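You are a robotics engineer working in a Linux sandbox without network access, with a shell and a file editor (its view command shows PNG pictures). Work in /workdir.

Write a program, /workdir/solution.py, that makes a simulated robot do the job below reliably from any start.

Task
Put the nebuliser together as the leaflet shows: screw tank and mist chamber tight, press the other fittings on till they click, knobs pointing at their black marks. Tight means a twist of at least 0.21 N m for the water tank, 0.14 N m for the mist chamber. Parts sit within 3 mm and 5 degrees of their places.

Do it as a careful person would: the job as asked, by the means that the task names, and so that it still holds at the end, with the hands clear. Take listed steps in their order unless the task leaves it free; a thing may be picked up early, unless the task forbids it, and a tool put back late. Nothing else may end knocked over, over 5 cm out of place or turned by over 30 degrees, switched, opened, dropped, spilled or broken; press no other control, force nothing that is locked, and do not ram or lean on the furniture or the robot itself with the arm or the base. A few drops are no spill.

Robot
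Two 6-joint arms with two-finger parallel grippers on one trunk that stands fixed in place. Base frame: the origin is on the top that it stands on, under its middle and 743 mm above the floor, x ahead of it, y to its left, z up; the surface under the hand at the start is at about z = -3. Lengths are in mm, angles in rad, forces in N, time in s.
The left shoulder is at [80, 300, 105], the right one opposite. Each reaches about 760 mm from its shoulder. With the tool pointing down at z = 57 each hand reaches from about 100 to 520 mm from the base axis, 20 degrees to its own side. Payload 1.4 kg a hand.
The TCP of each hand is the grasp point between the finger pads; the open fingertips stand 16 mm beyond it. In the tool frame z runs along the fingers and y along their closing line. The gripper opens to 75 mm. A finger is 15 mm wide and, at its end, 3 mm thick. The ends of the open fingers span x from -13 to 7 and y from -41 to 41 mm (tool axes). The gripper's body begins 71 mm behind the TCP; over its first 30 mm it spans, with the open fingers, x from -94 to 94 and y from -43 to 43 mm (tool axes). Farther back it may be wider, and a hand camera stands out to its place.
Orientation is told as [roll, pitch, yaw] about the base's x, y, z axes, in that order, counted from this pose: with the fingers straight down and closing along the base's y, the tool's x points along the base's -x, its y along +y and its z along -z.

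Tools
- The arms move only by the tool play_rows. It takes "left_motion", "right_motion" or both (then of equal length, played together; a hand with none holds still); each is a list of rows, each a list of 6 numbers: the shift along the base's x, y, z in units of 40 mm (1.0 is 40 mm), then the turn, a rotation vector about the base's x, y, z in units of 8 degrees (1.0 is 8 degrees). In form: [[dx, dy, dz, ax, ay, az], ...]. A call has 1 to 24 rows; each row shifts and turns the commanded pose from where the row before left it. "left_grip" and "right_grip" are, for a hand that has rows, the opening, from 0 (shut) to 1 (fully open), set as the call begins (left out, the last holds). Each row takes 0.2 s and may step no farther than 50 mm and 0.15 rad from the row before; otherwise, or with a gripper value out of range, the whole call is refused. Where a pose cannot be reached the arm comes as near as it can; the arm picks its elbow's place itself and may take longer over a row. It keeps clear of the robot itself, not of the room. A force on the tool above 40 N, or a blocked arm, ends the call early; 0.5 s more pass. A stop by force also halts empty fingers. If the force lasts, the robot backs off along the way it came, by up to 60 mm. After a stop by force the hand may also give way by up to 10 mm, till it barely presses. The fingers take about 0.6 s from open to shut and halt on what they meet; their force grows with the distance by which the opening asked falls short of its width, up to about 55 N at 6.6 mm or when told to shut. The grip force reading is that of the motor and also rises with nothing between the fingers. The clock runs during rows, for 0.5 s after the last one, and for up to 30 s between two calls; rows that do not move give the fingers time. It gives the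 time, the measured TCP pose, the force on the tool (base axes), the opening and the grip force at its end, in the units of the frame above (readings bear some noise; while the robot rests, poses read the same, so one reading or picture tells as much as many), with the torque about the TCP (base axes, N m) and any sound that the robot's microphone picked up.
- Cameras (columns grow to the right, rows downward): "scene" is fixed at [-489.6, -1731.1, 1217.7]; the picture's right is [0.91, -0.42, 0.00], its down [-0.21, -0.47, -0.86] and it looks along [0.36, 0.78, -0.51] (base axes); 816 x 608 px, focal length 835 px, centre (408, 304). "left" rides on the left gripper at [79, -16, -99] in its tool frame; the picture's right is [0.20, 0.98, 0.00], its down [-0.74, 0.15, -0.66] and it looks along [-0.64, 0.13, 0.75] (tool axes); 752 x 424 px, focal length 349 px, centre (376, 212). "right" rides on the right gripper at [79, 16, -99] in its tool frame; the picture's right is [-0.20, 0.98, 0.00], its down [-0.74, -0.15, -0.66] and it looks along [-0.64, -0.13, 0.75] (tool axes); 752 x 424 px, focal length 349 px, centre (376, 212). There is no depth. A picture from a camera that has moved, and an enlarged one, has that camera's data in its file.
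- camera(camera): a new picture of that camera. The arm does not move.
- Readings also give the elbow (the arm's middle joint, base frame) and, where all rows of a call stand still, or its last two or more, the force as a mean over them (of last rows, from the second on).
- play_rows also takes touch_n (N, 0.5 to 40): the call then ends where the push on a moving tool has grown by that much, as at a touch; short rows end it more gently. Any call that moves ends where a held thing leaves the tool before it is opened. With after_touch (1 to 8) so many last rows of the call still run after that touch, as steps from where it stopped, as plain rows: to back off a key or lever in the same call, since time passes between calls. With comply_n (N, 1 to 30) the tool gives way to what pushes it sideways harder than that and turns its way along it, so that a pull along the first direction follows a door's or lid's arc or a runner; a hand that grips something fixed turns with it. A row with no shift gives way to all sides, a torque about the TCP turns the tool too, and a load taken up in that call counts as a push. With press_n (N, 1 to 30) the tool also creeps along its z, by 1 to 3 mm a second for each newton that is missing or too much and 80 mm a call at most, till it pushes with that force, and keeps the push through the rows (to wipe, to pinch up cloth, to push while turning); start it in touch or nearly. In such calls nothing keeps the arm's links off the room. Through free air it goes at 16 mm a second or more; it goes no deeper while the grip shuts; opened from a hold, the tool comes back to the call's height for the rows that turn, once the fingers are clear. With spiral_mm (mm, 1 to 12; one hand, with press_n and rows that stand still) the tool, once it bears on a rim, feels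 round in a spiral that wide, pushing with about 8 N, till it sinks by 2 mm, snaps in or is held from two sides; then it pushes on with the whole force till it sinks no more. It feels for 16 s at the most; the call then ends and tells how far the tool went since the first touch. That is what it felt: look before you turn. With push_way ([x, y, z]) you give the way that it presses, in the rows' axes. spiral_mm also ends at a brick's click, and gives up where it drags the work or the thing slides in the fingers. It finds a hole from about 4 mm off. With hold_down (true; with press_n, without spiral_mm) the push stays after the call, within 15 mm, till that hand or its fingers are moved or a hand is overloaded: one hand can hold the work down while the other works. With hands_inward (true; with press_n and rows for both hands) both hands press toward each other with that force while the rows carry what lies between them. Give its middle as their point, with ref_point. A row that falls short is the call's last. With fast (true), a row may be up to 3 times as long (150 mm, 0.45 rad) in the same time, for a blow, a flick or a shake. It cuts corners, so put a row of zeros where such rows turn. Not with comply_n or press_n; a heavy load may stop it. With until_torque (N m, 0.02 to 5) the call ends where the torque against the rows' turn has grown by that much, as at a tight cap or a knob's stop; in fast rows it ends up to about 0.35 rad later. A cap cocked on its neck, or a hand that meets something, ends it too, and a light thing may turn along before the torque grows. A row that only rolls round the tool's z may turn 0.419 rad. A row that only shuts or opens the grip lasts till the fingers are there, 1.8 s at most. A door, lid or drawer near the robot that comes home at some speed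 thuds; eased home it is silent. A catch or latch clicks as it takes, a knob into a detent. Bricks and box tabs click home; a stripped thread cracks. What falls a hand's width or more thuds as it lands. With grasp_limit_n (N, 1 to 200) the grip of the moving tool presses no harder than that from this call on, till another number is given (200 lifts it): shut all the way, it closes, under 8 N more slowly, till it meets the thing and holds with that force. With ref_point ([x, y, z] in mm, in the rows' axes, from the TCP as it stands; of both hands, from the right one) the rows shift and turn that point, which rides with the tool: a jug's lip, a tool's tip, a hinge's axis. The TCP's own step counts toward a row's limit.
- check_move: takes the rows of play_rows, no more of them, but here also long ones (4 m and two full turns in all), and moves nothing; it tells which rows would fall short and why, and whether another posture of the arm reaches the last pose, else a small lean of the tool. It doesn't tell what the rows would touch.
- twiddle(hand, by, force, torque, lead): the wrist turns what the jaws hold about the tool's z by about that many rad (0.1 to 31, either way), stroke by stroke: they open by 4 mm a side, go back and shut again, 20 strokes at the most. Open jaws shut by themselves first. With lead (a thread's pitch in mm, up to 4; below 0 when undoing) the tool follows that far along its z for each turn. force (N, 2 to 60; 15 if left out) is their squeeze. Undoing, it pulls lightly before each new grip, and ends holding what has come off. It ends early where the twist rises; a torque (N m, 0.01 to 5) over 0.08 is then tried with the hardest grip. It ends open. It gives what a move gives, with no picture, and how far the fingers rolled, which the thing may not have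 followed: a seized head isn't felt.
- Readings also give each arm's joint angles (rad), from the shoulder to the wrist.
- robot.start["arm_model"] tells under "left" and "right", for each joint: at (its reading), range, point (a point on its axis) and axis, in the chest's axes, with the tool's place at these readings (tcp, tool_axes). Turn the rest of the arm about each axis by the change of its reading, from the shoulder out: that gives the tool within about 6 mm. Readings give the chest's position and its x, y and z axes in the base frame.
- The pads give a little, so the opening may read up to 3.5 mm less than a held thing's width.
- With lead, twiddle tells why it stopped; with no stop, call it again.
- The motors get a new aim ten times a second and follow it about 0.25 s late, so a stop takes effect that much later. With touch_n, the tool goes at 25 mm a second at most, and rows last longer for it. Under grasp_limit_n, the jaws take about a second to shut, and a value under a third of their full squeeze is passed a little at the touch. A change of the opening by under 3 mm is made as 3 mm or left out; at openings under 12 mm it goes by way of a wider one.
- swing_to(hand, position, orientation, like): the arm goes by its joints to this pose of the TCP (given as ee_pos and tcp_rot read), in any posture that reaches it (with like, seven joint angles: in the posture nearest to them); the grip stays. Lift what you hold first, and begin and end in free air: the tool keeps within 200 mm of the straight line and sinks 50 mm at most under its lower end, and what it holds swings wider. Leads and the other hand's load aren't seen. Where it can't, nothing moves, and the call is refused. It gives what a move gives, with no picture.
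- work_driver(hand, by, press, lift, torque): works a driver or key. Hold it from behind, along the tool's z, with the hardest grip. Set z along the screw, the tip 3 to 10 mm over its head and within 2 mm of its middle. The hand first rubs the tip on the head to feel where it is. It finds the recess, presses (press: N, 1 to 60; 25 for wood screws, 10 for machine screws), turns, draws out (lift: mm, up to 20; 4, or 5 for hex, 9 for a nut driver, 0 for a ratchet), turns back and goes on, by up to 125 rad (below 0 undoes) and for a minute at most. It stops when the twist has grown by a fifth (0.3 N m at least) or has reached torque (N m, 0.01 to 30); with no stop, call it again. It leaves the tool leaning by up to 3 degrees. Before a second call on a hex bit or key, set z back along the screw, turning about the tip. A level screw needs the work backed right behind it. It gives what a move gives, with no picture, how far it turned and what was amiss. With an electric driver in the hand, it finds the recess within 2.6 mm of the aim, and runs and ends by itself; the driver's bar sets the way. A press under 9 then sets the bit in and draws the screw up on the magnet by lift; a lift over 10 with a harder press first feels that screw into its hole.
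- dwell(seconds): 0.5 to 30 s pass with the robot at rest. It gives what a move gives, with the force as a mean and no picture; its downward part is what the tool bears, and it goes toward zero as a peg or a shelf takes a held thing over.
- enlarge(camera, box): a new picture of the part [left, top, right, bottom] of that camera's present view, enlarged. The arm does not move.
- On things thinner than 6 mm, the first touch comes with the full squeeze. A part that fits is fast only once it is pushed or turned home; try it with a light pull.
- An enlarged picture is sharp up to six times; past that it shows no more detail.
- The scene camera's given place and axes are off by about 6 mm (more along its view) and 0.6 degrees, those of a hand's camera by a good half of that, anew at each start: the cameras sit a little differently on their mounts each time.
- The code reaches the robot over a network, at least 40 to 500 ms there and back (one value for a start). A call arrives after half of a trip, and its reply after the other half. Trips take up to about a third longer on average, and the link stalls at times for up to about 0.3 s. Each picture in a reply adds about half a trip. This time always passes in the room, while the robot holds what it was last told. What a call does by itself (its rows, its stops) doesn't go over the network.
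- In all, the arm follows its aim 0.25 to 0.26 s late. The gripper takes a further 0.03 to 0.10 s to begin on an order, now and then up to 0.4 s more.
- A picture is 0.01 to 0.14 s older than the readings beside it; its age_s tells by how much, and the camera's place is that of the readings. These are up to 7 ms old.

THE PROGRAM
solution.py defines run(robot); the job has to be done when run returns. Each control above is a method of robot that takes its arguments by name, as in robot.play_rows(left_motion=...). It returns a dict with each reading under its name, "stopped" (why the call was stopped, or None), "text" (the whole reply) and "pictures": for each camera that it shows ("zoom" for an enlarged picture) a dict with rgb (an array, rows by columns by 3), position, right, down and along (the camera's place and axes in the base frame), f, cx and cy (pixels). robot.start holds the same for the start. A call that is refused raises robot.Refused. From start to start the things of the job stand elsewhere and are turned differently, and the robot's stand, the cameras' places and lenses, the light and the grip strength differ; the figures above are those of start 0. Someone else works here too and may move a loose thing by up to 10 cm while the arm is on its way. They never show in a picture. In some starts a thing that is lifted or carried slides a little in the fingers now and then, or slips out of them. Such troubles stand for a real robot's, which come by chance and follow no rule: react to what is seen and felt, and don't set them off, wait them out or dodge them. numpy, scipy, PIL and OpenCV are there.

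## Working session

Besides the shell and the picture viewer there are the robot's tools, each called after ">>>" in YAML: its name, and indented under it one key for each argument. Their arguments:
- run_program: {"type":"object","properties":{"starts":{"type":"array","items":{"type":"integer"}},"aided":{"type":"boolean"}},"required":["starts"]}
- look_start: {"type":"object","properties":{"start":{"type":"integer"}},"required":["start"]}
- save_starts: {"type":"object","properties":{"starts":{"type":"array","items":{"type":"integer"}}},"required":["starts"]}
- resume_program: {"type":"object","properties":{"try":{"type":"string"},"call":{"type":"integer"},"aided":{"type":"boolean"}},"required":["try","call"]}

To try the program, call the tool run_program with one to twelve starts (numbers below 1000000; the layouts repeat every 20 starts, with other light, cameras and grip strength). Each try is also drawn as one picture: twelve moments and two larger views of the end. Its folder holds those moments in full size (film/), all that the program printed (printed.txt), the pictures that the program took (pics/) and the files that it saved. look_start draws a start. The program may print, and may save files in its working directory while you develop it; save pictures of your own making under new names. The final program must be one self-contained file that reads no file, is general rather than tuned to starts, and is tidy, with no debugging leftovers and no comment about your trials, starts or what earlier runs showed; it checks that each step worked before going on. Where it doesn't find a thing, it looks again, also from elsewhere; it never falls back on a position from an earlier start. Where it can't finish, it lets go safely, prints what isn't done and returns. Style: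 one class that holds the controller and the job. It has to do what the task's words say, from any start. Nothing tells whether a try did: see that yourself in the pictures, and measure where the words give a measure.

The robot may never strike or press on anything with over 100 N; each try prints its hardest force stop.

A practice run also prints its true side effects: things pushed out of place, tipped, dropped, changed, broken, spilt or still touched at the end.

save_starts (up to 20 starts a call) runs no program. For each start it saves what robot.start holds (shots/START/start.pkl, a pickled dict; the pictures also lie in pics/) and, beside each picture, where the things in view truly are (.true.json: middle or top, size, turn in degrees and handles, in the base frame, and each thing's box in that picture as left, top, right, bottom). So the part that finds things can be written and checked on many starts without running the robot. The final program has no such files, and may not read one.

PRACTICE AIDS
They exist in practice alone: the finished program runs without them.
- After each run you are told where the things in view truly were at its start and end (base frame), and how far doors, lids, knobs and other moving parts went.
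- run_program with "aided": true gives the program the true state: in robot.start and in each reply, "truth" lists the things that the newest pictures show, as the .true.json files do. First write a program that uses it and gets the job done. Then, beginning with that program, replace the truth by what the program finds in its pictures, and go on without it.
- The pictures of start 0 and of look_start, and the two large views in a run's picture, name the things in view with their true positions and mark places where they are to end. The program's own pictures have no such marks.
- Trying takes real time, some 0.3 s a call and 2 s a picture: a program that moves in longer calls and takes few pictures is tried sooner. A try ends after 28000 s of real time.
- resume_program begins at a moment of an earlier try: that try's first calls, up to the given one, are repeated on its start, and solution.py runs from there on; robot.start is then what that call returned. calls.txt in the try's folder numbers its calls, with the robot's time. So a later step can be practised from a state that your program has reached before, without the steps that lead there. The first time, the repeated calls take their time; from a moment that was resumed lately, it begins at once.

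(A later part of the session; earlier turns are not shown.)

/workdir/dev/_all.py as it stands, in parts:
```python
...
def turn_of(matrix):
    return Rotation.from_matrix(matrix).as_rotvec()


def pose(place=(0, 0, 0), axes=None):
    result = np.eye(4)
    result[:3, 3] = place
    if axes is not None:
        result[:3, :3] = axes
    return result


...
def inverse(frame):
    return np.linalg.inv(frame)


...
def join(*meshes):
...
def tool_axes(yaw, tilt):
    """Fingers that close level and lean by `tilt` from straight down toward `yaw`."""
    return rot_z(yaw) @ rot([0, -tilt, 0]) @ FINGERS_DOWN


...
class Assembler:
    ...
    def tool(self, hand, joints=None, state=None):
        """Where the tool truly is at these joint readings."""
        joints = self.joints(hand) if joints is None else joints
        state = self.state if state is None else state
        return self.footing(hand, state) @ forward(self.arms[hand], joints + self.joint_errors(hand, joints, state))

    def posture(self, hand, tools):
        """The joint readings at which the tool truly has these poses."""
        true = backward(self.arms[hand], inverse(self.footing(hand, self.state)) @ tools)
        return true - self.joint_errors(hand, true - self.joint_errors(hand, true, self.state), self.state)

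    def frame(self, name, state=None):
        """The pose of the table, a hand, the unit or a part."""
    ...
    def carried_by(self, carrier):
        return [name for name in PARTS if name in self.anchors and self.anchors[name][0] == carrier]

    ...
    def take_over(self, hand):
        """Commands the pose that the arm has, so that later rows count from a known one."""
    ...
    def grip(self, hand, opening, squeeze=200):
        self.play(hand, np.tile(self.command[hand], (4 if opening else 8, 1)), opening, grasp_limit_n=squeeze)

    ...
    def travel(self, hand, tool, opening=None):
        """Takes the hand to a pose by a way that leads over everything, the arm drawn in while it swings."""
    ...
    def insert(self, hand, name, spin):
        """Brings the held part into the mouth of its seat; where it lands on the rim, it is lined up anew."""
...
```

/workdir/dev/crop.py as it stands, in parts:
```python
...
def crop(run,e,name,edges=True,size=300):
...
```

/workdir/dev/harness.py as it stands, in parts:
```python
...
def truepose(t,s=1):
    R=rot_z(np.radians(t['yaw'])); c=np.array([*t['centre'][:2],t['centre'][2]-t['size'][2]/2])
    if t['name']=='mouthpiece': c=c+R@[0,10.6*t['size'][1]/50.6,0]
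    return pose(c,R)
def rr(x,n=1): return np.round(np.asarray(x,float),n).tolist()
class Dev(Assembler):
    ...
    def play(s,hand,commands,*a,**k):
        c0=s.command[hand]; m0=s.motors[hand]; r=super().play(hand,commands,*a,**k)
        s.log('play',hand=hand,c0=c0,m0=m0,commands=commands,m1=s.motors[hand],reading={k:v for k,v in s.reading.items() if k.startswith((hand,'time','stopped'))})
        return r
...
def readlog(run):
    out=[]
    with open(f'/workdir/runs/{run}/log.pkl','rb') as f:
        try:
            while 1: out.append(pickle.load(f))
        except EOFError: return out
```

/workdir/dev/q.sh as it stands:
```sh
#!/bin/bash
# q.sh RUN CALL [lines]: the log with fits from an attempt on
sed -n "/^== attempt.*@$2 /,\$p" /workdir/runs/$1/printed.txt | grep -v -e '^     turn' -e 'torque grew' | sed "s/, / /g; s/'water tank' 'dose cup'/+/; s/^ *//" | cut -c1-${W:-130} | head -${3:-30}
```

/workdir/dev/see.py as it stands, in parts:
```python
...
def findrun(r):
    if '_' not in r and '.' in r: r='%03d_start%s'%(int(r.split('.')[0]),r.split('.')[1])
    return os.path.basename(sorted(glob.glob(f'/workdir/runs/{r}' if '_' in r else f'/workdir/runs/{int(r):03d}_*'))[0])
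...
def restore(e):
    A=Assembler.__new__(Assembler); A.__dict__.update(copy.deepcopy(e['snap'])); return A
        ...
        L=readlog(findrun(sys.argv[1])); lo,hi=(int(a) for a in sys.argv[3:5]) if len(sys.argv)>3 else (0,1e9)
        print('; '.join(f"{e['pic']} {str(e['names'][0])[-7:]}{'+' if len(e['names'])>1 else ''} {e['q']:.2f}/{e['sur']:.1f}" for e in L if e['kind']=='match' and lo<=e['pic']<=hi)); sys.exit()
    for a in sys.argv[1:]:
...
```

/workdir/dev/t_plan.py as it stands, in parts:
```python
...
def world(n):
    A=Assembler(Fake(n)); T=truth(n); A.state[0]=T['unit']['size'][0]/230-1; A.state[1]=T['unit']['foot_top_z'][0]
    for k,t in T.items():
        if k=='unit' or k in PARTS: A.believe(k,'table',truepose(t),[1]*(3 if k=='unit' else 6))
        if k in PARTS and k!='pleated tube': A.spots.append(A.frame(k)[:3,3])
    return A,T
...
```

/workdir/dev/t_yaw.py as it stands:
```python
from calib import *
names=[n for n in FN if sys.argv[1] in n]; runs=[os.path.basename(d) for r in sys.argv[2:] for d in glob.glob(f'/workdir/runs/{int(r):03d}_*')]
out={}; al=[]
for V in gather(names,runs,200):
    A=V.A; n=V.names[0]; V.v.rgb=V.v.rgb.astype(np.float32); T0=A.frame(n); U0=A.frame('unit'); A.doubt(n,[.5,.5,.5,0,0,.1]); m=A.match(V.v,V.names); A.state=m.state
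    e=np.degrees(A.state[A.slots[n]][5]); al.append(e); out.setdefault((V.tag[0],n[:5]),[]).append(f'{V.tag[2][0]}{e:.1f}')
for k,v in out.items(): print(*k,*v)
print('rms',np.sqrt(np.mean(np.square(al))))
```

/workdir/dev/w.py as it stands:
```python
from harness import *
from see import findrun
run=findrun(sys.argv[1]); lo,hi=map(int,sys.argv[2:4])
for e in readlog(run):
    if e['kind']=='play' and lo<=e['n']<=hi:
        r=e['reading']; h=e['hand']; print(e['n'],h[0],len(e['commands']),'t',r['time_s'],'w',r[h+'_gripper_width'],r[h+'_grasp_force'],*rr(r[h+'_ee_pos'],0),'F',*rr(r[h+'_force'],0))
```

View /workdir/pics/a.png

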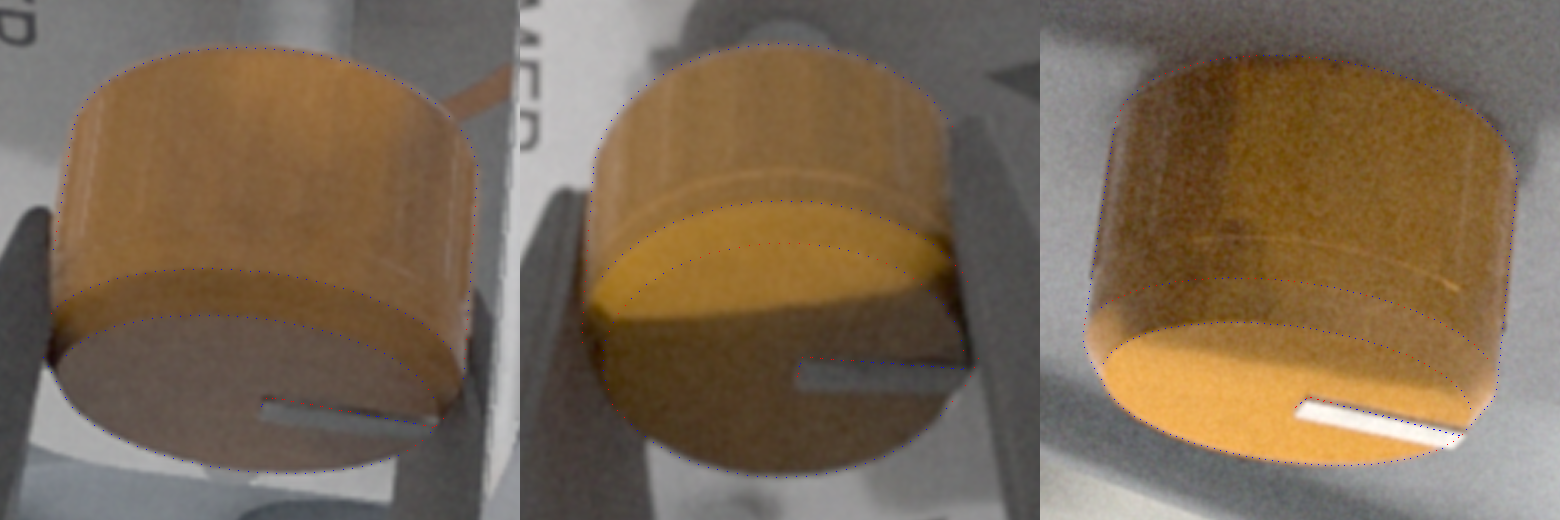

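```bash
cd /workdir/dev && cat > t_slip.py <<'EOF'
from see import *
Y=[]
for d in sorted(d for r in sys.argv[1:] for d in glob.glob(f'/workdir/runs/{int(r):03d}_*')):
    run=os.path.basename(d); L=readlog(run); ref=None; out=[]; lastpic=None; grip=None; yw=[]
    for e in L:
        if e['kind']=='play' and len(e['commands'])==8 and np.ptp(e['commands'],axis=0).max()==0: grip=(e,lastpic); ref=None
        if e['kind']!='pic': continue
        lastpic=e; A=restore(e); h=e['camera']
        for n in A.carried_by(h):
            t=e['truth'][n]; W=A.frame('unit')@inverse(truepose(e['truth']['unit']))
            rel=inverse(A.tool(h))@W@truepose(t); rel0=inverse(A.tool(h,grip[0]['m1']))@W@truepose(grip[1]['truth'][n]); D=inverse(rel0)@rel
            y=np.degrees(turn_of(D[:3,:3])[2])
            if norm(D[:3,3])>3 or abs(y)>2.5 or t['tilt']>3: out.append(f"{n[-6:]}#{e['n']}{rr(D[:3,3],0)}y{y:.0f}t{t['tilt']}")
            if 'knob' in n: yw.append(round(y,1))
    print(run[4:],*out,'| knob',*yw)
EOF
python t_slip.py 29 30 | sed 's/\.0//g; s/, / /g' | cut -c1-600
```

```text
start5 y pack#358[2 3 1]y1t2 y pack#398[2 1 1]y1t5 y pack#425[3 -0 -0]y-0t1 y pack#434[3 1 1]y-0t1 r knob#520[1 4 -0]y1t1 r knob#538[-1 3 -0]y0t1 hpiece#686[-1 2 -1]y3t1 | knob 1 0.7 0.9 0.4 0.8 -0.1 0.5 1 0.5 0.4
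start0 r tank#42[-3 -2 0]y0t1 se cup#149[-3 0 0]y16t0 se cup#151[-3 1 2]y16t0 se cup#160[-1 1 1]y16t0 se cup#167[-1 1 1]y16t0 y pack#409[-1 4 1]y-1t1 y pack#418[-1 4 2]y-1t1  cover#444[-2 3 -0]y0t1 r knob#468[-2 3 -0]y1t1 r knob#477[-0 3 -0]y1t0 r knob#484[0 4 -0]y0t8 r knob#489[1 5 -0]y-0t8 t knob#518[-5 1 -1]y-0t1 t knob#527[-2 2 -0]y0t1 t knob#536[-2 2 -1]y-0t1 hpiece#676[-3 2 1]y-0t1 hpiece#702[3 1 0]y-0t1 | knob -0 0.7 0.8 0.2 -0.1 -0.1 -0.2 0 -0.2
start1 r tank#40[-3 -9 -1]y1t1 r tank#49[-3 -8 -2]y0t0 r tank#56[-3 -8 -1]y1t0 se cup#129[3 -5 0]y-1t0 se cup#138[2 -5 0]y-1t1 se cup#143[2 -5 -0]y-0t1 baffle#158[-0 -5 -0]y1t1 baffle#161[-0 -5 0]y0t0 hamber#181[3 -6 0]y1t0 hamber#186[3 -7 0]y1t1 | knob
start10 r tank#42[-3 -0 -1]y0t1 filter#311[0 -1 -4]y-3t1 filter#320[-1 -1 -2]y-4t0 r knob#436[2 -1 2]y2t5 r knob#445[1 0 2]y3t0 r knob#448[1 -0 2]y3t1 hpiece#588[-2 -2 -0]y1t1 | knob -0 2.5 2.7 2.8 -0.1 -0.2 0.2 0.3
start2 baffle#155[2 2 0]y1t0 baffle#167[2 2 0]y1t0 hamber#191[3 2 -0]y1t0 | knob 0 0.4 0.4 -0.1 0 0.2 0.7
start3 r tank#40[12 17 2]y0t1 r tank#49[4 8 3]y1t1 r tank#58[2 9 3]y-0t1 filter#391[10 3 1]y0t1 filter#400[-1 -4 1]y0t0 y pack#421[-2 -3 2]y-0t1 y pack#430[-1 -3 1]y0t1 y pack#433[-2 -3 2]y0t1 r knob#483[-30 -2 2]y1t1 r knob#510[35 -9 0]y-1t1 t knob#559[-11 -0 0]y0t0 t knob#568[4 -7 2]y0t0 t knob#577[3 -6 2]y0t0 | knob 0 0.9 -0.9 -0.6 -0.8 -1.5 -0.6 1.1 0.2 0.4 0.4
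start4 r tank#41[-3 1 1]y-0t1 r tank#46[-3 1 1]y-0t1 r tank#55[-3 1 0]y-0t1 se cup#199[-3 1 0]y0t1 se cup#208[-3 1 -0]y0t0 filter#417[-2 8 6]y0t3 filter#422[-24 31 -1]y-0t3 filter#464[20 -11 2]y-0t3 filter#468[33 -22 0]y-0t3 filter#491[-12 -24 -2]y0t3 filter#496[-24 22 -1]y-1t2 filter#518[18 -24 -4]y-0t3 filter#523[-31 -17 -1]y-1t2 | knob
start6 hamber#263[-1 -3 2]y-1t3 hamber#284[2 -3 1]y-0t0 hamber#322[-0 3 -0]y-0t15 hamber#325[-9 -3 2]y0t0 hamber#328[-8 -2 2]y0t2 | knob
start7 r tank#42[-4 -7 -2]y-0t1 r tank#51[-4 -7 -1]y-0t1 se cup#126[-2 2 -6]y1t0 se cup#128[-0 1 -6]y1t1 se cup#131[-1 2 -6]y1t0 se cup#136[-0 3 -6]y1t0 filter#317[-1 -3 -1]y-1t0 | knob 0.1 -0 0.2 0.2 0.4 -0.1 -0.2 -0
start8 filter#322[-1 -4 -2]y0t1 filter#331[-1 -3 -0]y0t0 y pack#359[1 -3 -1]y-1t3 | knob
start9 r tank#64[-55 40 -1]y-0t0 r tank#67[2 -5 1]y-1t0 r tank#89[5 1 -1]y-1t1 r tank#96[6 1 -1]y-0t0 se cup#172[-1 0 -0]y3t0 | knob
```

```bash
cd /workdir/dev && cat > st.py <<'EOF'
from see import *
run=findrun(sys.argv[1]); last=None; best={}
for e in readlog(run):
    if e['kind']=='match' and (e['sur']>3.5 or e['q']<0.45): best.setdefault((e['pic'],str(e['names'][0])[-7:]),[]).append(f"{e['q']:.2f}/{e['sur']:.1f}")
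    if e['kind']=='pic':
        A=restore(e); s=A.state; x=np.r_[s[0]*100,s[1],*[np.r_[s[A.slots[h,'zero']]*300,s[A.slots[h,'base']][:3],s[A.slots[h,'mount']][:3]] for h in HANDS]]
        if last is None or abs(x-last).max()>float(os.environ.get('D',4)): print(e['n'],e['camera'][0],'size %.3f table %.1f'%(A.size,A.table),*[f"{h[0]}: z{rr(s[A.slots[h,'zero']]*1000,0)} b{rr(s[A.slots[h,'base']][:3],0)} m{rr(s[A.slots[h,'mount']][:3],0)}".replace('.0','').replace(',','') for h in HANDS]); last=x
        T=e['truth']['unit']
print('true size %.3f'%(T['size'][0]/230),'table',T['foot_top_z'][0]); print('; '.join(f'{k[0]} {k[1]} '+' '.join(v) for k,v in best.items())[:int(os.environ.get('W',1200))])
EOF
python st.py 30.4; python st.py 30.3; python st.py 30.6
```

```text
4 l size 1.000 table 0.0 l: z[0 0 0 0 0 0] b[0 0 0] m[0 0 0] r: z[0 0 0 0 0 0] b[0 0 0] m[0 0 0]
6 l size 0.930 table -2.8 l: z[-17 20 19 45 -1 33] b[1 1 1] m[0 1 -2] r: z[0 0 0 0 0 0] b[0 0 0] m[0 0 0]
8 l size 0.950 table -4.8 l: z[-4 37 17 31 -6 67] b[1 1 1] m[4 -0 -13] r: z[0 0 0 0 0 0] b[0 0 0] m[0 0 0]
10 l size 0.989 table -8.8 l: z[-5 11 31 58 -12 74] b[2 1 2] m[4 -0 -13] r: z[0 0 0 0 0 0] b[0 0 0] m[0 0 0]
16 r size 0.994 table -7.8 l: z[-2 -1 32 66 -10 79] b[2 1 2] m[4 -0 -13] r: z[-0 -0 0 0 0 0] b[0 0 0] m[1 3 7]
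18 r size 0.994 table -13.3 l: z[19 -2 39 57 -9 81] b[2 -8 -1] m[4 -0 -13] r: z[42 14 3 103 92 10] b[-0 10 4] m[1 3 8]
25 r size 0.995 table -16.1 l: z[-6 1 43 51 -6 80] b[8 -0 -2] m[4 -0 -13] r: z[41 34 -19 101 91 -16] b[9 18 6] m[1 3 8]
27 l size 0.995 table -14.0 l: z[-9 3 38 55 -7 80] b[7 -1 -0] m[4 -0 -13] r: z[39 26 10 98 86 -23] b[14 25 4] m[1 3 8]
29 r size 0.998 table -14.3 l: z[7 11 41 52 -5 80] b[16 3 -1] m[4 -0 -13] r: z[30 28 7 98 87 -17] b[15 27 4] m[1 3 8]
31 l size 0.999 table -15.9 l: z[9 13 40 51 -4 80] b[16 2 -1] m[4 -0 -13] r: z[55 41 -11 85 88 12] b[18 13 5] m[1 3 8]
39 l size 0.997 table -10.6 l: z[14 13 18 80 -6 81] b[21 3 -4] m[4 -0 -13] r: z[53 39 -21 98 89 14] b[20 14 7] m[1 3 8]
179 l size 0.996 table -8.4 l: z[7 19 5 89 -10 77] b[19 2 -5] m[4 -0 -13] r: z[54 38 -26 104 88 11] b[20 14 7] m[1 3 8]
381 r size 0.994 table -9.0 l: z[11 14 9 86 -9 76] b[19 3 -6] m[4 0 -13] r: z[62 36 -10 86 93 24] b[22 15 8] m[1 3 8]
391 r size 0.994 table -8.2 l: z[14 14 9 86 -9 76] b[19 2 -5] m[4 0 -13] r: z[68 20 2 82 90 34] b[25 15 7] m[1 3 8]
401 r size 0.994 table -7.5 l: z[16 14 9 86 -10 76] b[19 2 -4] m[4 0 -13] r: z[70 5 13 79 87 40] b[27 15 6] m[1 3 8]
415 r size 0.994 table -6.7 l: z[14 14 9 86 -10 76] b[19 1 -4] m[4 0 -13] r: z[57 9 10 79 82 22] b[24 17 5] m[1 3 8]
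434 r size 0.994 table -5.6 l: z[16 14 8 87 -10 76] b[19 1 -3] m[4 0 -13] r: z[63 -9 26 78 80 32] b[29 17 4] m[1 3 8]
481 r size 0.994 table -3.5 l: z[20 14 8 87 -10 76] b[19 1 -1] m[4 0 -13] r: z[73 -35 44 77 81 47] b[34 18 2] m[1 3 8]
508 r size 0.993 table -2.3 l: z[22 14 7 88 -10 76] b[19 1 0] m[4 0 -13] r: z[79 -51 55 77 83 55] b[37 19 0] m[1 3 8]
true size 0.991 table -4.0
14 unit 0.00/7.4; 16 unit 0.37/6.3; 18 unit 0.00/7.6; 22  filter 0.00/0.0; 22 r cover 0.00/0.0; 25 ose cup 0.21/3.9; 25  baffle 0.00/0.0; 25 chamber 0.27/1.2; 25 r cover 0.55/4.3; 29  filter 0.54/3.9; 119 unit 0.40/5.6; 179 ose cup 0.02/0.5 0.04/3.0; 185 ose cup 0.01/0.3 0.03/4.0; 187 ose cup 0.01/0.6 0.04/4.9; 242  baffle 0.45/1.6; 379  filter 0.38/3.5 0.39/2.5; 381  filter 0.00/8.5 0.00/9.5; 389  filter 0.49/7.0 0.55/3.9; 391  filter 0.00/7.2 0.00/7.6; 399  filter 0.65/4.0 0.74/4.8; 401  filter 0.00/8.3 0.79/6.6; 417 unit 0.09/3.7 0.33/5.2; 432  filter 0.35/3.3 0.56/6.2; 434  filter 0.00/11.6 0.00/7.8; 442  filter 0.72/6.4 0.77/4.4; 444  filter 0.00/9.3 0.77/5.1; 464 unit 0.10/5.3 0.32/5.4; 479  filter 0.51/5.0 0.68/6.4; 481  filter 0.00/11.0 0.80/6.0; 491 unit 0.12/4.4 0.31/5.0; 506  filter 0.61/6.2 0.75/6.5; 508  filter 0.00/10.3 0.80/4.5; 518 unit 0.12/3.7 0.31/4.9
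4 l size 1.000 table 0.0 l: z[0 0 0 0 0 0] b[0 0 0] m[0 0 0] r: z[0 0 0 0 0 0] b[0 0 0] m[0 0 0]
6 l size 0.974 table -0.9 l: z[-10 4 2 8 -65 26] b[1 1 0] m[0 0 -0] r: z[0 0 0 0 0 0] b[0 0 0] m[0 0 0]
8 l size 0.981 table -0.8 l: z[-8 6 2 7 -67 25] b[1 0 0] m[4 -2 -6] r: z[0 0 0 0 0 0] b[0 0 0] m[0 0 0]
16 r size 0.983 table 0.2 l: z[-20 11 -7 9 -64 24] b[5 -1 1] m[4 -2 -6] r: z[35 -12 -8 -36 16 -34] b[-5 1 -1] m[-4 -0 -2]
18 r size 0.991 table -1.4 l: z[-25 8 -5 12 -64 12] b[6 1 1] m[4 -2 -6] r: z[41 -7 -22 -40 24 -20] b[-6 -1 -1] m[-4 -0 -2]
21 l size 0.994 table -3.5 l: z[-25 8 -3 9 -64 -4] b[7 2 1] m[4 -2 -6] r: z[36 -6 -16 -50 19 -8] b[-6 -3 0] m[-4 -0 -2]
24 r size 0.997 table -5.4 l: z[-21 10 -2 12 -48 25] b[6 2 1] m[4 -2 -6] r: z[50 -3 -13 -57 18 -13] b[-0 -4 1] m[-4 -0 -2]
28 r size 0.996 table -5.5 l: z[-33 10 -19 7 -59 15] b[-1 7 1] m[4 -2 -6] r: z[49 -3 -8 -55 18 -14] b[-2 -3 0] m[-4 -0 -2]
32 l size 1.000 table -7.7 l: z[-15 -6 4 -1 -70 45] b[4 8 1] m[4 -2 -6] r: z[52 2 -8 -60 15 -17] b[-7 -6 1] m[-4 -0 -2]
142 l size 1.000 table -7.6 l: z[-14 -17 18 -7 -67 48] b[4 7 1] m[4 -2 -6] r: z[53 3 -9 -60 15 -17] b[-7 -5 1] m[-4 -0 -2]
170 l size 0.999 table -8.6 l: z[-14 -3 17 -11 -61 50] b[1 7 2] m[4 -2 -6] r: z[54 3 -7 -61 15 -17] b[-8 -6 0] m[-4 -0 -2]
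389 r size 0.998 table -8.6 l: z[-18 7 16 -6 -60 47] b[-0 4 0] m[4 -2 -6] r: z[46 3 8 -74 10 -24] b[-10 -5 2] m[-4 -0 -2]
456 r size 0.999 table -9.1 l: z[-18 8 15 -7 -60 47] b[-0 5 0] m[4 -2 -6] r: z[50 -6 21 -78 14 -18] b[-8 -6 2] m[-4 0 -2]
true size 0.996 table -7.0
4 unit 0.38/2.7; 6 unit 0.00/13.9; 8 unit 0.00/16.5; 10 unit 0.00/11.0; 21 ry pack 0.00/0.0; 21 thpiece 0.00/0.0; 30 er tank 0.74/5.1 0.73/3.5; 40 unit 0.34/2.7 0.42/2.2; 49 unit 0.39/3.0; 58 unit 0.39/2.3; 138 unit 0.00/7.4 0.72/6.9; 155 unit 0.77/5.1 0.77/4.8; 168 unit 0.79/3.9 0.78/3.7; 198 ose cup 0.03/0.3 0.05/4.2; 204 ose cup 0.02/0.2 0.02/0.4; 206 ose cup 0.02/0.5 0.04/4.5; 391 unit 0.15/1.7; 409 ry pack 0.39/2.6; 510 unit 0.27/3.1; 543 st knob 0.65/3.8; 559 unit 0.00/8.6; 589 ed tube 0.60/6.5; 604 unit 0.00/10.9; 638 thpiece 0.67/5.4
4 l size 1.000 table 0.0 l: z[0 0 0 0 0 0] b[0 0 0] m[0 0 0] r: z[0 0 0 0 0 0] b[0 0 0] m[0 0 0]
6 l size 1.012 table 0.3 l: z[-9 4 1 -1 8 23] b[0 -0 -0] m[0 0 1] r: z[0 0 0 0 0 0] b[0 0 0] m[0 0 0]
9 l size 1.043 table -2.6 l: z[-6 -2 4 9 2 38] b[0 -0 1] m[3 0 -3] r: z[0 0 0 0 0 0] b[0 0 0] m[0 0 0]
17 r size 1.056 table -5.6 l: z[-2 -11 -0 12 5 35] b[1 -1 1] m[3 0 -3] r: z[7 -0 -2 8 15 -18] b[-0 1 0] m[-1 -3 5]
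175 r size 1.055 table -6.1 l: z[4 -2 -3 14 6 35] b[2 1 -1] m[3 0 -3] r: z[1 -7 11 -7 6 -16] b[-0 2 2] m[-1 -3 5]
true size 1.052 table -5.0
22 r cover 0.00/0.0; 25  baffle 0.00/0.0; 260 unit 0.29/0.7 0.28/0.4; 281 unit 0.23/0.6 0.22/0.3; 304 unit 0.21/0.7 0.18/1.0; 316 chamber 0.36/2.5 0.39/3.1; 318 chamber 0.37/1.2 0.38/1.5; 322 chamber 0.00/7.6 0.77/4.8; 325 unit 0.03/0.8 0.03/0.5; 337 chamber 0.29/2.4 0.30/2.1; 339 chamber 0.24/2.7 0.25/2.2
```

```bash
cd /workdir/dev && python st.py 30.9 | cut -c1-700; ./q.sh 030_start9 352 12;  K=0.7 python see.py 30.6 260 30.4 8 14 30.3 4 30.9 356 30.0 484 2>&1 | tail -1
```

```text
4 l size 1.000 table 0.0 l: z[0 0 0 0 0 0] b[0 0 0] m[0 0 0] r: z[0 0 0 0 0 0] b[0 0 0] m[0 0 0]
8 l size 0.991 table -2.0 l: z[-8 6 6 16 -22 -34] b[0 0 0] m[3 -2 6] r: z[0 0 0 0 0 0] b[0 0 0] m[0 0 0]
16 r size 0.975 table 7.1 l: z[-45 -16 22 36 -15 -36] b[2 12 0] m[3 -2 6] r: z[-38 -34 20 -16 12 -30] b[-2 -15 -2] m[-4 -2 -4]
18 r size 0.987 table 5.3 l: z[-53 -31 30 43 -13 -41] b[2 19 -0] m[3 -2 6] r: z[3 -8 -21 -16 28 6] b[-2 -23 -1] m[-4 -2 -4]
22 l size 0.990 table 3.6 l: z[-43 -37 37 42 -12 -45] b[2 23 -1] m[3 -2 6] r: z[9 -0 -19 -23 16 31] b[-2 -27 -0] m[-4 -2 -4]
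25 r size 0.988 table 3.3 l: z[-15 -14 16 28 -15 -44] b[2 11 1] m[3 -2 6] r: z[-8 1 -18 -20 22 39] b[-10 -47 -1] m[-4 -2 -4]
29 r size 0.983 table 4.9 l: z[0 -18 18 31 -29 -40] b[15 5 1] m[3 -2 6] r: z[-17 -0 -18 -15 25 43] b[-9 -53 -2] m[-4 -2 -4]
81 l size 0.986 table 4.4 l: z[1 -1 6 33 -26 -38] b[12 5 1] m[3 -2 6] r: z[-17 1 -18 -17 25 41] b[-9 -56 -2] m[-4 -2 -4]
380 r size 0.989 table 2.1 l: z[-2 4 7 24 -30 -36] b[11 5 1] m[3 -2 6] r: z[-17 3 -15 -22 24 38] b[-8 -60 -2] m[-4 -2 -4]
true size 0.991 table -1.0
8 unit 0.11/4.3; 10 unit 0.08/4.2; 14 unit 0.78/5.4; 16 unit 0.83/4.5; 22  filter 0.74/4.8; 22 ry pack 0.00/0.0; 22 st knob 0.00/0.0; 25 ose cup 0.00/0.0; 29 ry pack 0.27/3.8; 29 st knob 0.02/0.4; 33 ry pack 0.15/4.6; 33 st knob 0.00/0.6; 37 ry pack 0.27/3.3; 41 ry pack 0.26/3.5; 41 st knob 0.01/0.0; 45 ry pack 0.07/3.2; 45 st knob 0.00/0.1; 64 unit 0.07/2.3 0.09/3.2; 74 unit 0.06/0.9 0.09/2.4; 76 unit 0.06/1.2 0.09/2.4; 354  filter 0.01/0.8 0.01/0.4; 356  filter 0.01/0.5 0.01/0.5; 357  filter 0.02/0.3; 361  filter 0.01/0.5 0.01/0.4; 363  filter 0.01/0.3 0.01/0.2; 364  filter 0.01/0.3; 368  filter 0.01/0.4 0.01/0.2; 370  filter 0.01/0.5 0.01/0.2; 371  filter 0.02/0.3; 380  filter 0.01/0.7 0.
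== attempt air filter @352 t=805.5
fit #354 right ['air filter'] q 0.01 s 0.8
fit #354 right ['air filter'] q 0.01 s 0.4
fit #356 right ['air filter'] q 0.01 s 0.5
fit #356 right ['air filter'] q 0.01 s 0.5
fit #357 right ['air filter'] q 0.02 s 0.3
fit #359 left ['air filter'] q 0.78 s 1.2
fit #361 right ['air filter'] q 0.01 s 0.5
fit #361 right ['air filter'] q 0.01 s 0.4
fit #363 right ['air filter'] q 0.01 s 0.3
fit #363 right ['air filter'] q 0.01 s 0.2
fit #364 right ['air filter'] q 0.01 s 0.3
260 unit [0.29, 0.68]; 260 mist chamber [0.67, 0.06]; 8 ('left', 'finger+') [0.74, 0.29]; 8 unit [0.78, 3.35]; 14 unit [0.0, 7.41]; 14 ('right', 'finger+') [0.65, 1.97]; 4 unit [0.38, 2.72]; 356 air filter [0.01, 0.5]; 484 timer knob [0.48, 1.9]; 484 unit [0.72, 2.68]; drawn
```

View /workdir/pics/a.png

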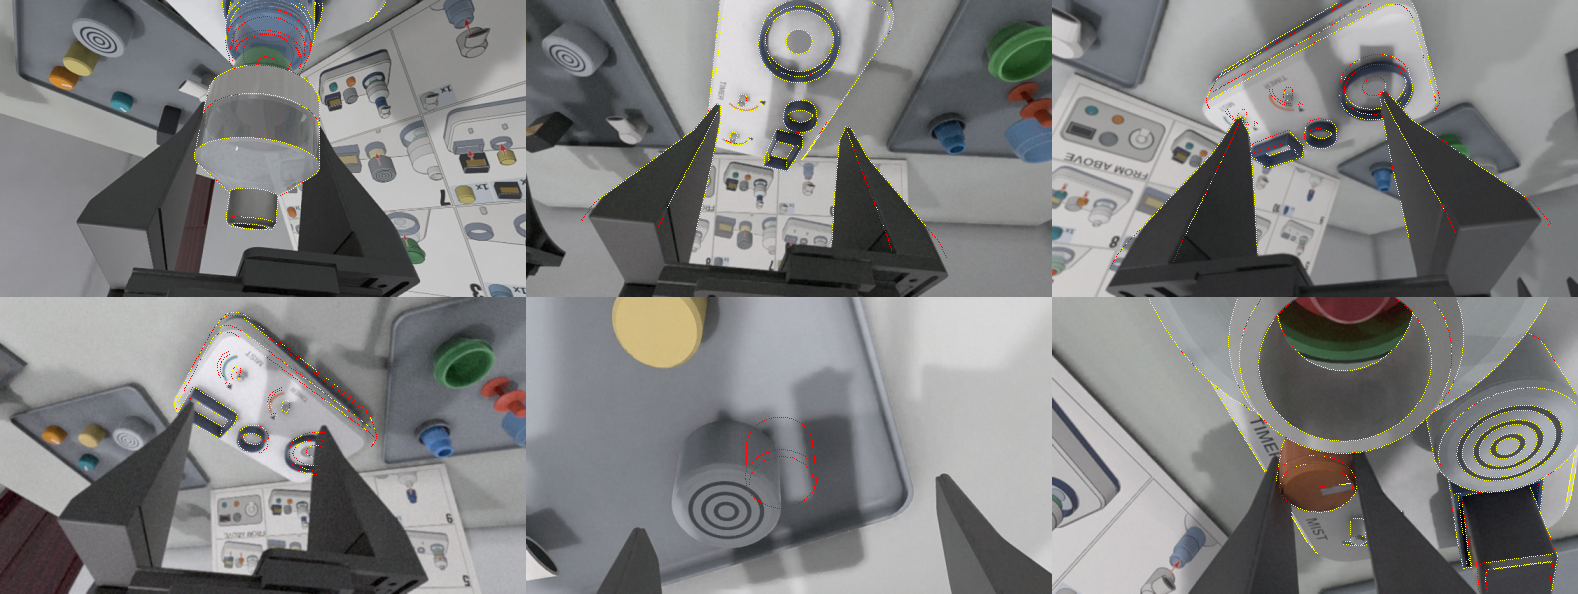

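```bash
cd /workdir/dev && cat > mv.py <<'EOF'
# mv.py RUN lo hi: true moves of things, by picture
from see import *
run=findrun(sys.argv[1]); lo,hi=map(int,sys.argv[2:4]); last={}
for e in readlog(run):
    if e['kind']!='pic': continue
    o=[]
    for n,t in e['truth'].items():
        x=np.r_[t['centre'],t.get('tilt',0),t['yaw']/2]
        if n in last and abs(x-last[n]).max()>=3: o.append(f"{n[-7:]}{rr(t['centre'],0)}y{t['yaw']:.0f}t{t.get('tilt')}".replace('.0','').replace(',',''))
        last[n]=x
    if o and lo<=e['n']<=hi: print(e['n'],e['camera'][0],*o)
EOF
python mv.py 30.6 225 340;  K=0.55 python see.py 30.6 316 322 325 328 337 2>&1 | tail -1
```

```text
232 l  baffle[392 -34 96]y-146t0
244 l chamber[216 319 74]y-78t1
246 l chamber[393 -36 176]y-165t0
255 l chamber[393 -35 161]y-165t0
260 l ose cup[397 -40 122]y-114t11  baffle[396 -37 133]y-147t11 chamber[393 -35 170]y-165t0
263 l ose cup[338 337 19]y-132t0  baffle[338 337 31]y-171t0 chamber[338 340 60]y-180t3
270 r ose cup[333 341 19]y-133t0  baffle[333 341 31]y-172t0 chamber[332 341 33]y-180t0
278 l ose cup[330 341 19]y-133t0 chamber[331 342 75]y-180t0
281 l chamber[393 -33 177]y104t0
284 l ose cup[330 341 20]y-132t7  baffle[329 341 32]y-172t7 chamber[335 342 71]y90t0
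291 r ose cup[331 341 19]y-130t0  baffle[330 342 31]y-164t0 chamber[331 340 33]y90t0
301 l chamber[331 340 72]y90t0
304 l chamber[394 -35 175]y15t0
307 l chamber[339 341 73]y0t1
314 r ose cup[326 340 19]y-135t0  baffle[327 339 31]y-165t0 chamber[327 341 40]y-1t15
322 l ose cup[320 340 19]y-135t0  baffle[321 340 31]y-165t0 chamber[325 344 78]y-1t15
325 l chamber[391 -34 174]y-69t0
328 l ose cup[331 341 19]y-134t0  baffle[331 341 30]y-164t0 chamber[348 345 73]y0t2
335 r ose cup[342 342 24]y-100t67  baffle[355 347 25]y-140t73 chamber[382 351 30]y-78t90
316 mist chamber [0.39, 3.11]; 322 mist chamber [0.77, 4.82]; 325 unit [0.03, 0.53]; 325 mist chamber [0.69, 0.05]; 328 mist chamber [0.73, 0.4]; 337 mist chamber [0.3, 2.1]; drawn
```

View /workdir/pics/a.png

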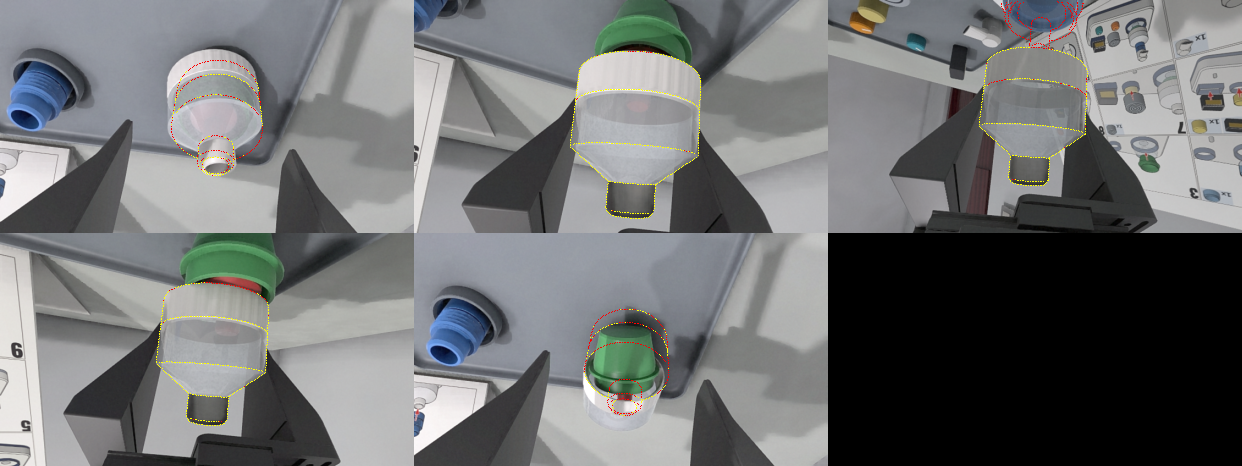

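```bash
cd /workdir && dev/q.sh 030_start6 232 28 | tail -12; grep -h -A1 ALIGN runs/030_*/printed.txt | sed 's/, / /g' | tr -d '[]' | awk '/ALIGN/{n=$2$3} /down/{a[n]=a[n]" ("$3" "$4" "$5" F"int($9)")"} END{for(k in a)print k,a[k]}'
```

```text
down 2.0 [3.5 -3.0 12.3] F [4.7 -3.5 5.8] Tz 0.0 w 60.7
in 5.0 [2.9 -3.5 11.5] F [1.8 -2.4 6.4] Tz 0.04 w 60.7
in 9.0 [3.3 -3.4 10.6] F [-3.7 3.1 7.6] Tz -0.04 w 60.7
fit #260 left ['mist chamber'] q 0.67 s 0.9
fit #260 left ['mist chamber'] q 0.67 s 0.1
fit #260 left ['unit' +] q 0.29 s 0.7
fit #260 left ['unit' +] q 0.28 s 0.4
mist chamber: the unit isn't where it was; trying again
fit #263 left ['mist chamber'] q 0.60 s 1.0
fit #263 left ['mist chamber'] q 0.72 s 0.3
fit #270 right ['unit' +] q 0.66 s 0.7
fit #270 right ['unit' +] q 0.67 s 0.6
watertank  (-0.8 0.2 5.3 F2) (-0.7 0.4 5.5 F3) (0.2 0.9 5.7 F3) (0.4 1.2 5.2 F5) (2.6 -4.1 8.7 F8) (-0.3 0.5 6.0 F1) (0.4 -0.2 6.0 F3) (-0.3 -0.0 4.6 F2) (0.2 0.2 6.5 F3) (-0.1 0.6 4.9 F4)
batterypack  (0.7 -0.2 11.5 F2) (0.6 2.0 11.6 F2) (1.1 0.8 10.9 F2) (-4.1 -1.0 16.7 F7) (-4.3 -0.5 17.3 F4) (-3.1 0.6 17.4 F4) (-2.4 -3.0 16.9 F4) (-0.6 -0.8 11.9 F2) (0.4 -3.5 15.7 F7) (-4.9 1.3 15.9 F4)
airfilter  (-1.2 1.3 0.2 F3) (-0.9 -1.9 2.6 F1) (-2.3 -1.6 1.1 F2) (0.3 1.6 0.2 F3) (1.2 0.9 0.0 F4) (0.3 -1.7 -0.2 F2) (-1.9 0.1 0.6 F2)
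timerknob  (-2.0 1.1 3.9 F4) (-0.3 0.1 0.7 F5) (0.5 0.1 1.2 F4) (-0.1 0.3 2.0 F2) (0.3 -0.4 1.1 F2)
mouthpieceerr  (-0.4 0.3 8.4 F5) (-0.0 1.6 8.9 F5) (-0.4 0.5 8.9 F5) (0.3 -0.8 8.0 F6) (0.3 -1.3 7.5 F4)
pleatedtube  (0.4 -0.5 8.9 F4) (0.3 0.2 8.9 F3) (0.3 -0.2 9.8 F5) (-0.1 0.1 7.9 F4) (0.3 -0.2 8.7 F4)
dosecup  (-0.7 -0.7 2.4 F2) (-1.4 1.2 2.0 F3) (0.6 0.5 -0.0 F6) (0.9 2.9 1.3 F5) (1.7 -1.5 0.3 F4) (-1.7 0.7 -0.0 F3) (0.7 -0.2 0.1 F5) (-1.3 0.5 1.1 F4) (0.4 0.7 0.4 F4) (-1.9 0.8 0.5 F5)
mistbaffle  (2.1 0.8 0.7 F3) (-0.5 1.0 0.7 F2) (0.2 1.3 0.3 F4) (0.2 1.5 0.1 F3) (1.3 -1.2 -0.6 F3) (-2.2 0.8 -0.0 F4) (1.5 -1.3 0.3 F3) (-1.4 0.6 0.5 F3) (-0.0 1.7 0.3 F3) (-1.2 1.1 -0.3 F4)
mistknob  (-1.2 0.3 1.3 F0) (-0.4 0.2 0.4 F1) (0.3 -0.2 1.5 F1) (0.1 -0.1 0.9 F4) (-0.2 0.1 1.7 F2)
filtercover  (-1.0 0.4 3.0 F2) (-0.3 -0.4 2.6 F0) (-0.8 -0.3 6.9 F1) (0.6 0.5 1.6 F1) (-2.9 0.5 13.4 F5)
mistchamber  (-0.4 0.2 5.4 F5) (0.4 -0.4 5.1 F5) (-0.3 1.2 7.7 F3) (-0.0 0.3 5.9 F5) (0.1 -0.3 4.0 F2) (-3.8 2.4 10.7 F6) (-3.6 1.5 11.5 F7) (3.5 -3.0 12.3 F5) (0.2 0.2 5.9 F2) (2.3 3.0 11.4 F7) (-3.7 2.8 10.8 F9) (-0.2 0.3 4.5 F5)
```

```bash
cd /workdir
cat > solution.py <<'EOF'
import sys; sys.path.insert(0,'/workdir/dev')
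from harness import *
def run(robot):
    A=Dev(robot); A.verbose=False; h='left'; out={}
    for k in HANDS: A.take_over(k)
    T=pose([300,120,170],tool_axes(-0.4,0.3)); A.travel(h,T,20); q0=A.posture(h,T); arm=A.arms[h]
    def go(c): A.play(h,np.atleast_2d(c)); return A.motors[h]
    # staircase of all joints, with different step sizes
    for step,n,rows in ((0.002,30,1),(0.006,12,6)):
        c=q0-0.03; go([c,c]); R=[]
        for i in range(n): c1=c+step; R.append((c1,go(np.linspace(c,c1,rows+1)[1:]))); c=c1
        out['stair',step]=R
    rng=np.random.default_rng(0)
    for hold,amp,n in ((1,2.0,23),(2,1.7,23)):
        R=[]
        for i in range(8):
            c=q0+rng.normal(size=6)*0.006
            a=np.repeat(np.linspace(amp,0.6,n)*(-1.)**np.arange(n),hold)
            R.append((c,go(np.vstack([c+a[:,None]*STICKING,c]))))
        out['dither',hold]=R
    pickle.dump(out,open('out.pkl','wb')); print(' '*2500)
EOF
```

```text
(no output)
```

>>> run_program:
  starts: [6,9]
  aided: true

```text
start 6: the program ran to its end; ended at 189 s after 79 calls; force stops 0; side effects: none; picture: runs/031_start6/film.png
truly, at the start (base frame, mm): nebuliser unit middle [326.0, -35.0, 31.0], turned -180.0 degrees; dose cup middle [243.0, 196.0, 19.0], turned -77.0 degrees; mist baffle middle [291.0, 271.0, 28.0], turned -77.0 degrees; air filter middle [349.0, -285.0, 14.0], turned -77.0 degrees; water tank middle [340.0, 341.0, 21.0], turned -77.0 degrees; mist chamber middle [216.0, 319.0, 33.0], turned -77.0 degrees; pleated tube middle [366.0, 223.0, 23.0], turned -77.0 degrees; mouthpiece middle [459.0, -189.0, 16.0], turned -77.0 degrees; filter cover middle [343.0, -209.0, 16.0], turned -77.0 degrees; battery pack middle [496.0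, -313.0, 26.0], turned -57.0 degrees; timer knob middle [353.0, -361.0, 9.0], turned -52.0 degrees; mist knob middle [426.0, -343.0, 9.0], turned -112.0 degrees; controls tray middle [412.0, -271.0, 2.0], turned -77.0 degrees; chamber tray middle [292.0, 266.0, 3.0], turned -77.0 degrees; nebuliser leaflet middle [586.0, 50.0, 128.0], turned -77.0 degrees
truly, at the end (base frame, mm): nebuliser unit middle [326.0, -35.0, 31.0], turned -180.0 degrees; dose cup middle [243.0, 196.0, 19.0], turned -77.0 degrees; mist baffle middle [291.0, 271.0, 28.0], turned -77.0 degrees; air filter middle [349.0, -285.0, 14.0], turned -77.0 degrees; water tank middle [340.0, 341.0, 21.0], turned -77.0 degrees; mist chamber middle [216.0, 319.0, 33.0], turned -77.0 degrees; pleated tube middle [366.0, 223.0, 23.0], turned -77.0 degrees; mouthpiece middle [459.0, -189.0, 16.0], turned -77.0 degrees; filter cover middle [343.0, -209.0, 16.0], turned -77.0 degrees; battery pack middle [496.0, -313.0, 26.0], turned -57.0 degrees; timer knob middle [353.0, -361.0, 9.0], turned -52.0 degrees; mist knob middle [426.0, -343.0, 9.0], turned -112.0 degrees; controls tray middle [412.0, -271.0, 2.0], turned -77.0 degrees; chamber tray middle [292.0, 266.0, 3.0], turned -77.0 degrees; nebuliser leaflet middle [586.0, 50.0, 128.0], turned -77.0 degrees

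start 9: the program ran to its end; ended at 192 s after 79 calls; force stops 0; side effects: none; picture: runs/031_start9/film.png
truly, at the start (base frame, mm): nebuliser unit middle [323.0, 18.0, 33.0], turned -2.0 degrees; dose cup middle [317.0, 298.0, 22.0], turned -97.0 degrees; mist baffle middle [384.0, 350.0, 30.0], turned -97.0 degrees; air filter middle [237.0, -211.0, 17.0], turned -97.0 degrees; water tank middle [450.0, 396.0, 24.0], turned -97.0 degrees; mist chamber middle [332.0, 416.0, 35.0], turned -97.0 degrees; pleated tube middle [435.0, 283.0, 25.0], turned -97.0 degrees; mouthpiece middle [367.0, -160.0, 19.0], turned -97.0 degrees; filter cover middle [256.0, -141.0, 19.0], turned -97.0 degrees; battery pack middle [361.0, -283.0, 28.0], turned -77.0 degrees; mist knob middle [288.0, -288.0, 12.0], turned -132.0 degrees; chamber tray middle [383.0, 345.0, 7.0], turned -97.0 degrees; controls tray middle [298.0, -219.0, 6.0], turned -97.0 degrees; nebuliser leaflet middle [583.0, 96.0, 132.0], turned -99.0 degrees
truly, at the end (base frame, mm): nebuliser unit middle [323.0, 18.0, 33.0], turned -2.0 degrees; dose cup middle [317.0, 298.0, 22.0], turned -97.0 degrees; mist baffle middle [384.0, 350.0, 30.0], turned -97.0 degrees; air filter middle [237.0, -211.0, 17.0], turned -97.0 degrees; water tank middle [450.0, 396.0, 24.0], turned -97.0 degrees; mist chamber middle [332.0, 416.0, 35.0], turned -97.0 degrees; pleated tube middle [435.0, 283.0, 25.0], turned -97.0 degrees; mouthpiece middle [367.0, -160.0, 19.0], turned -97.0 degrees; filter cover middle [256.0, -141.0, 19.0], turned -97.0 degrees; battery pack middle [361.0, -283.0, 28.0], turned -77.0 degrees; mist knob middle [288.0, -288.0, 12.0], turned -132.0 degrees; controls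 tray middle [298.0, -219.0, 6.0], turned -97.0 degrees; chamber tray middle [383.0, 345.0, 7.0], turned -97.0 degrees; nebuliser leaflet middle [583.0, 96.0, 132.0], turned -99.0 degrees
```

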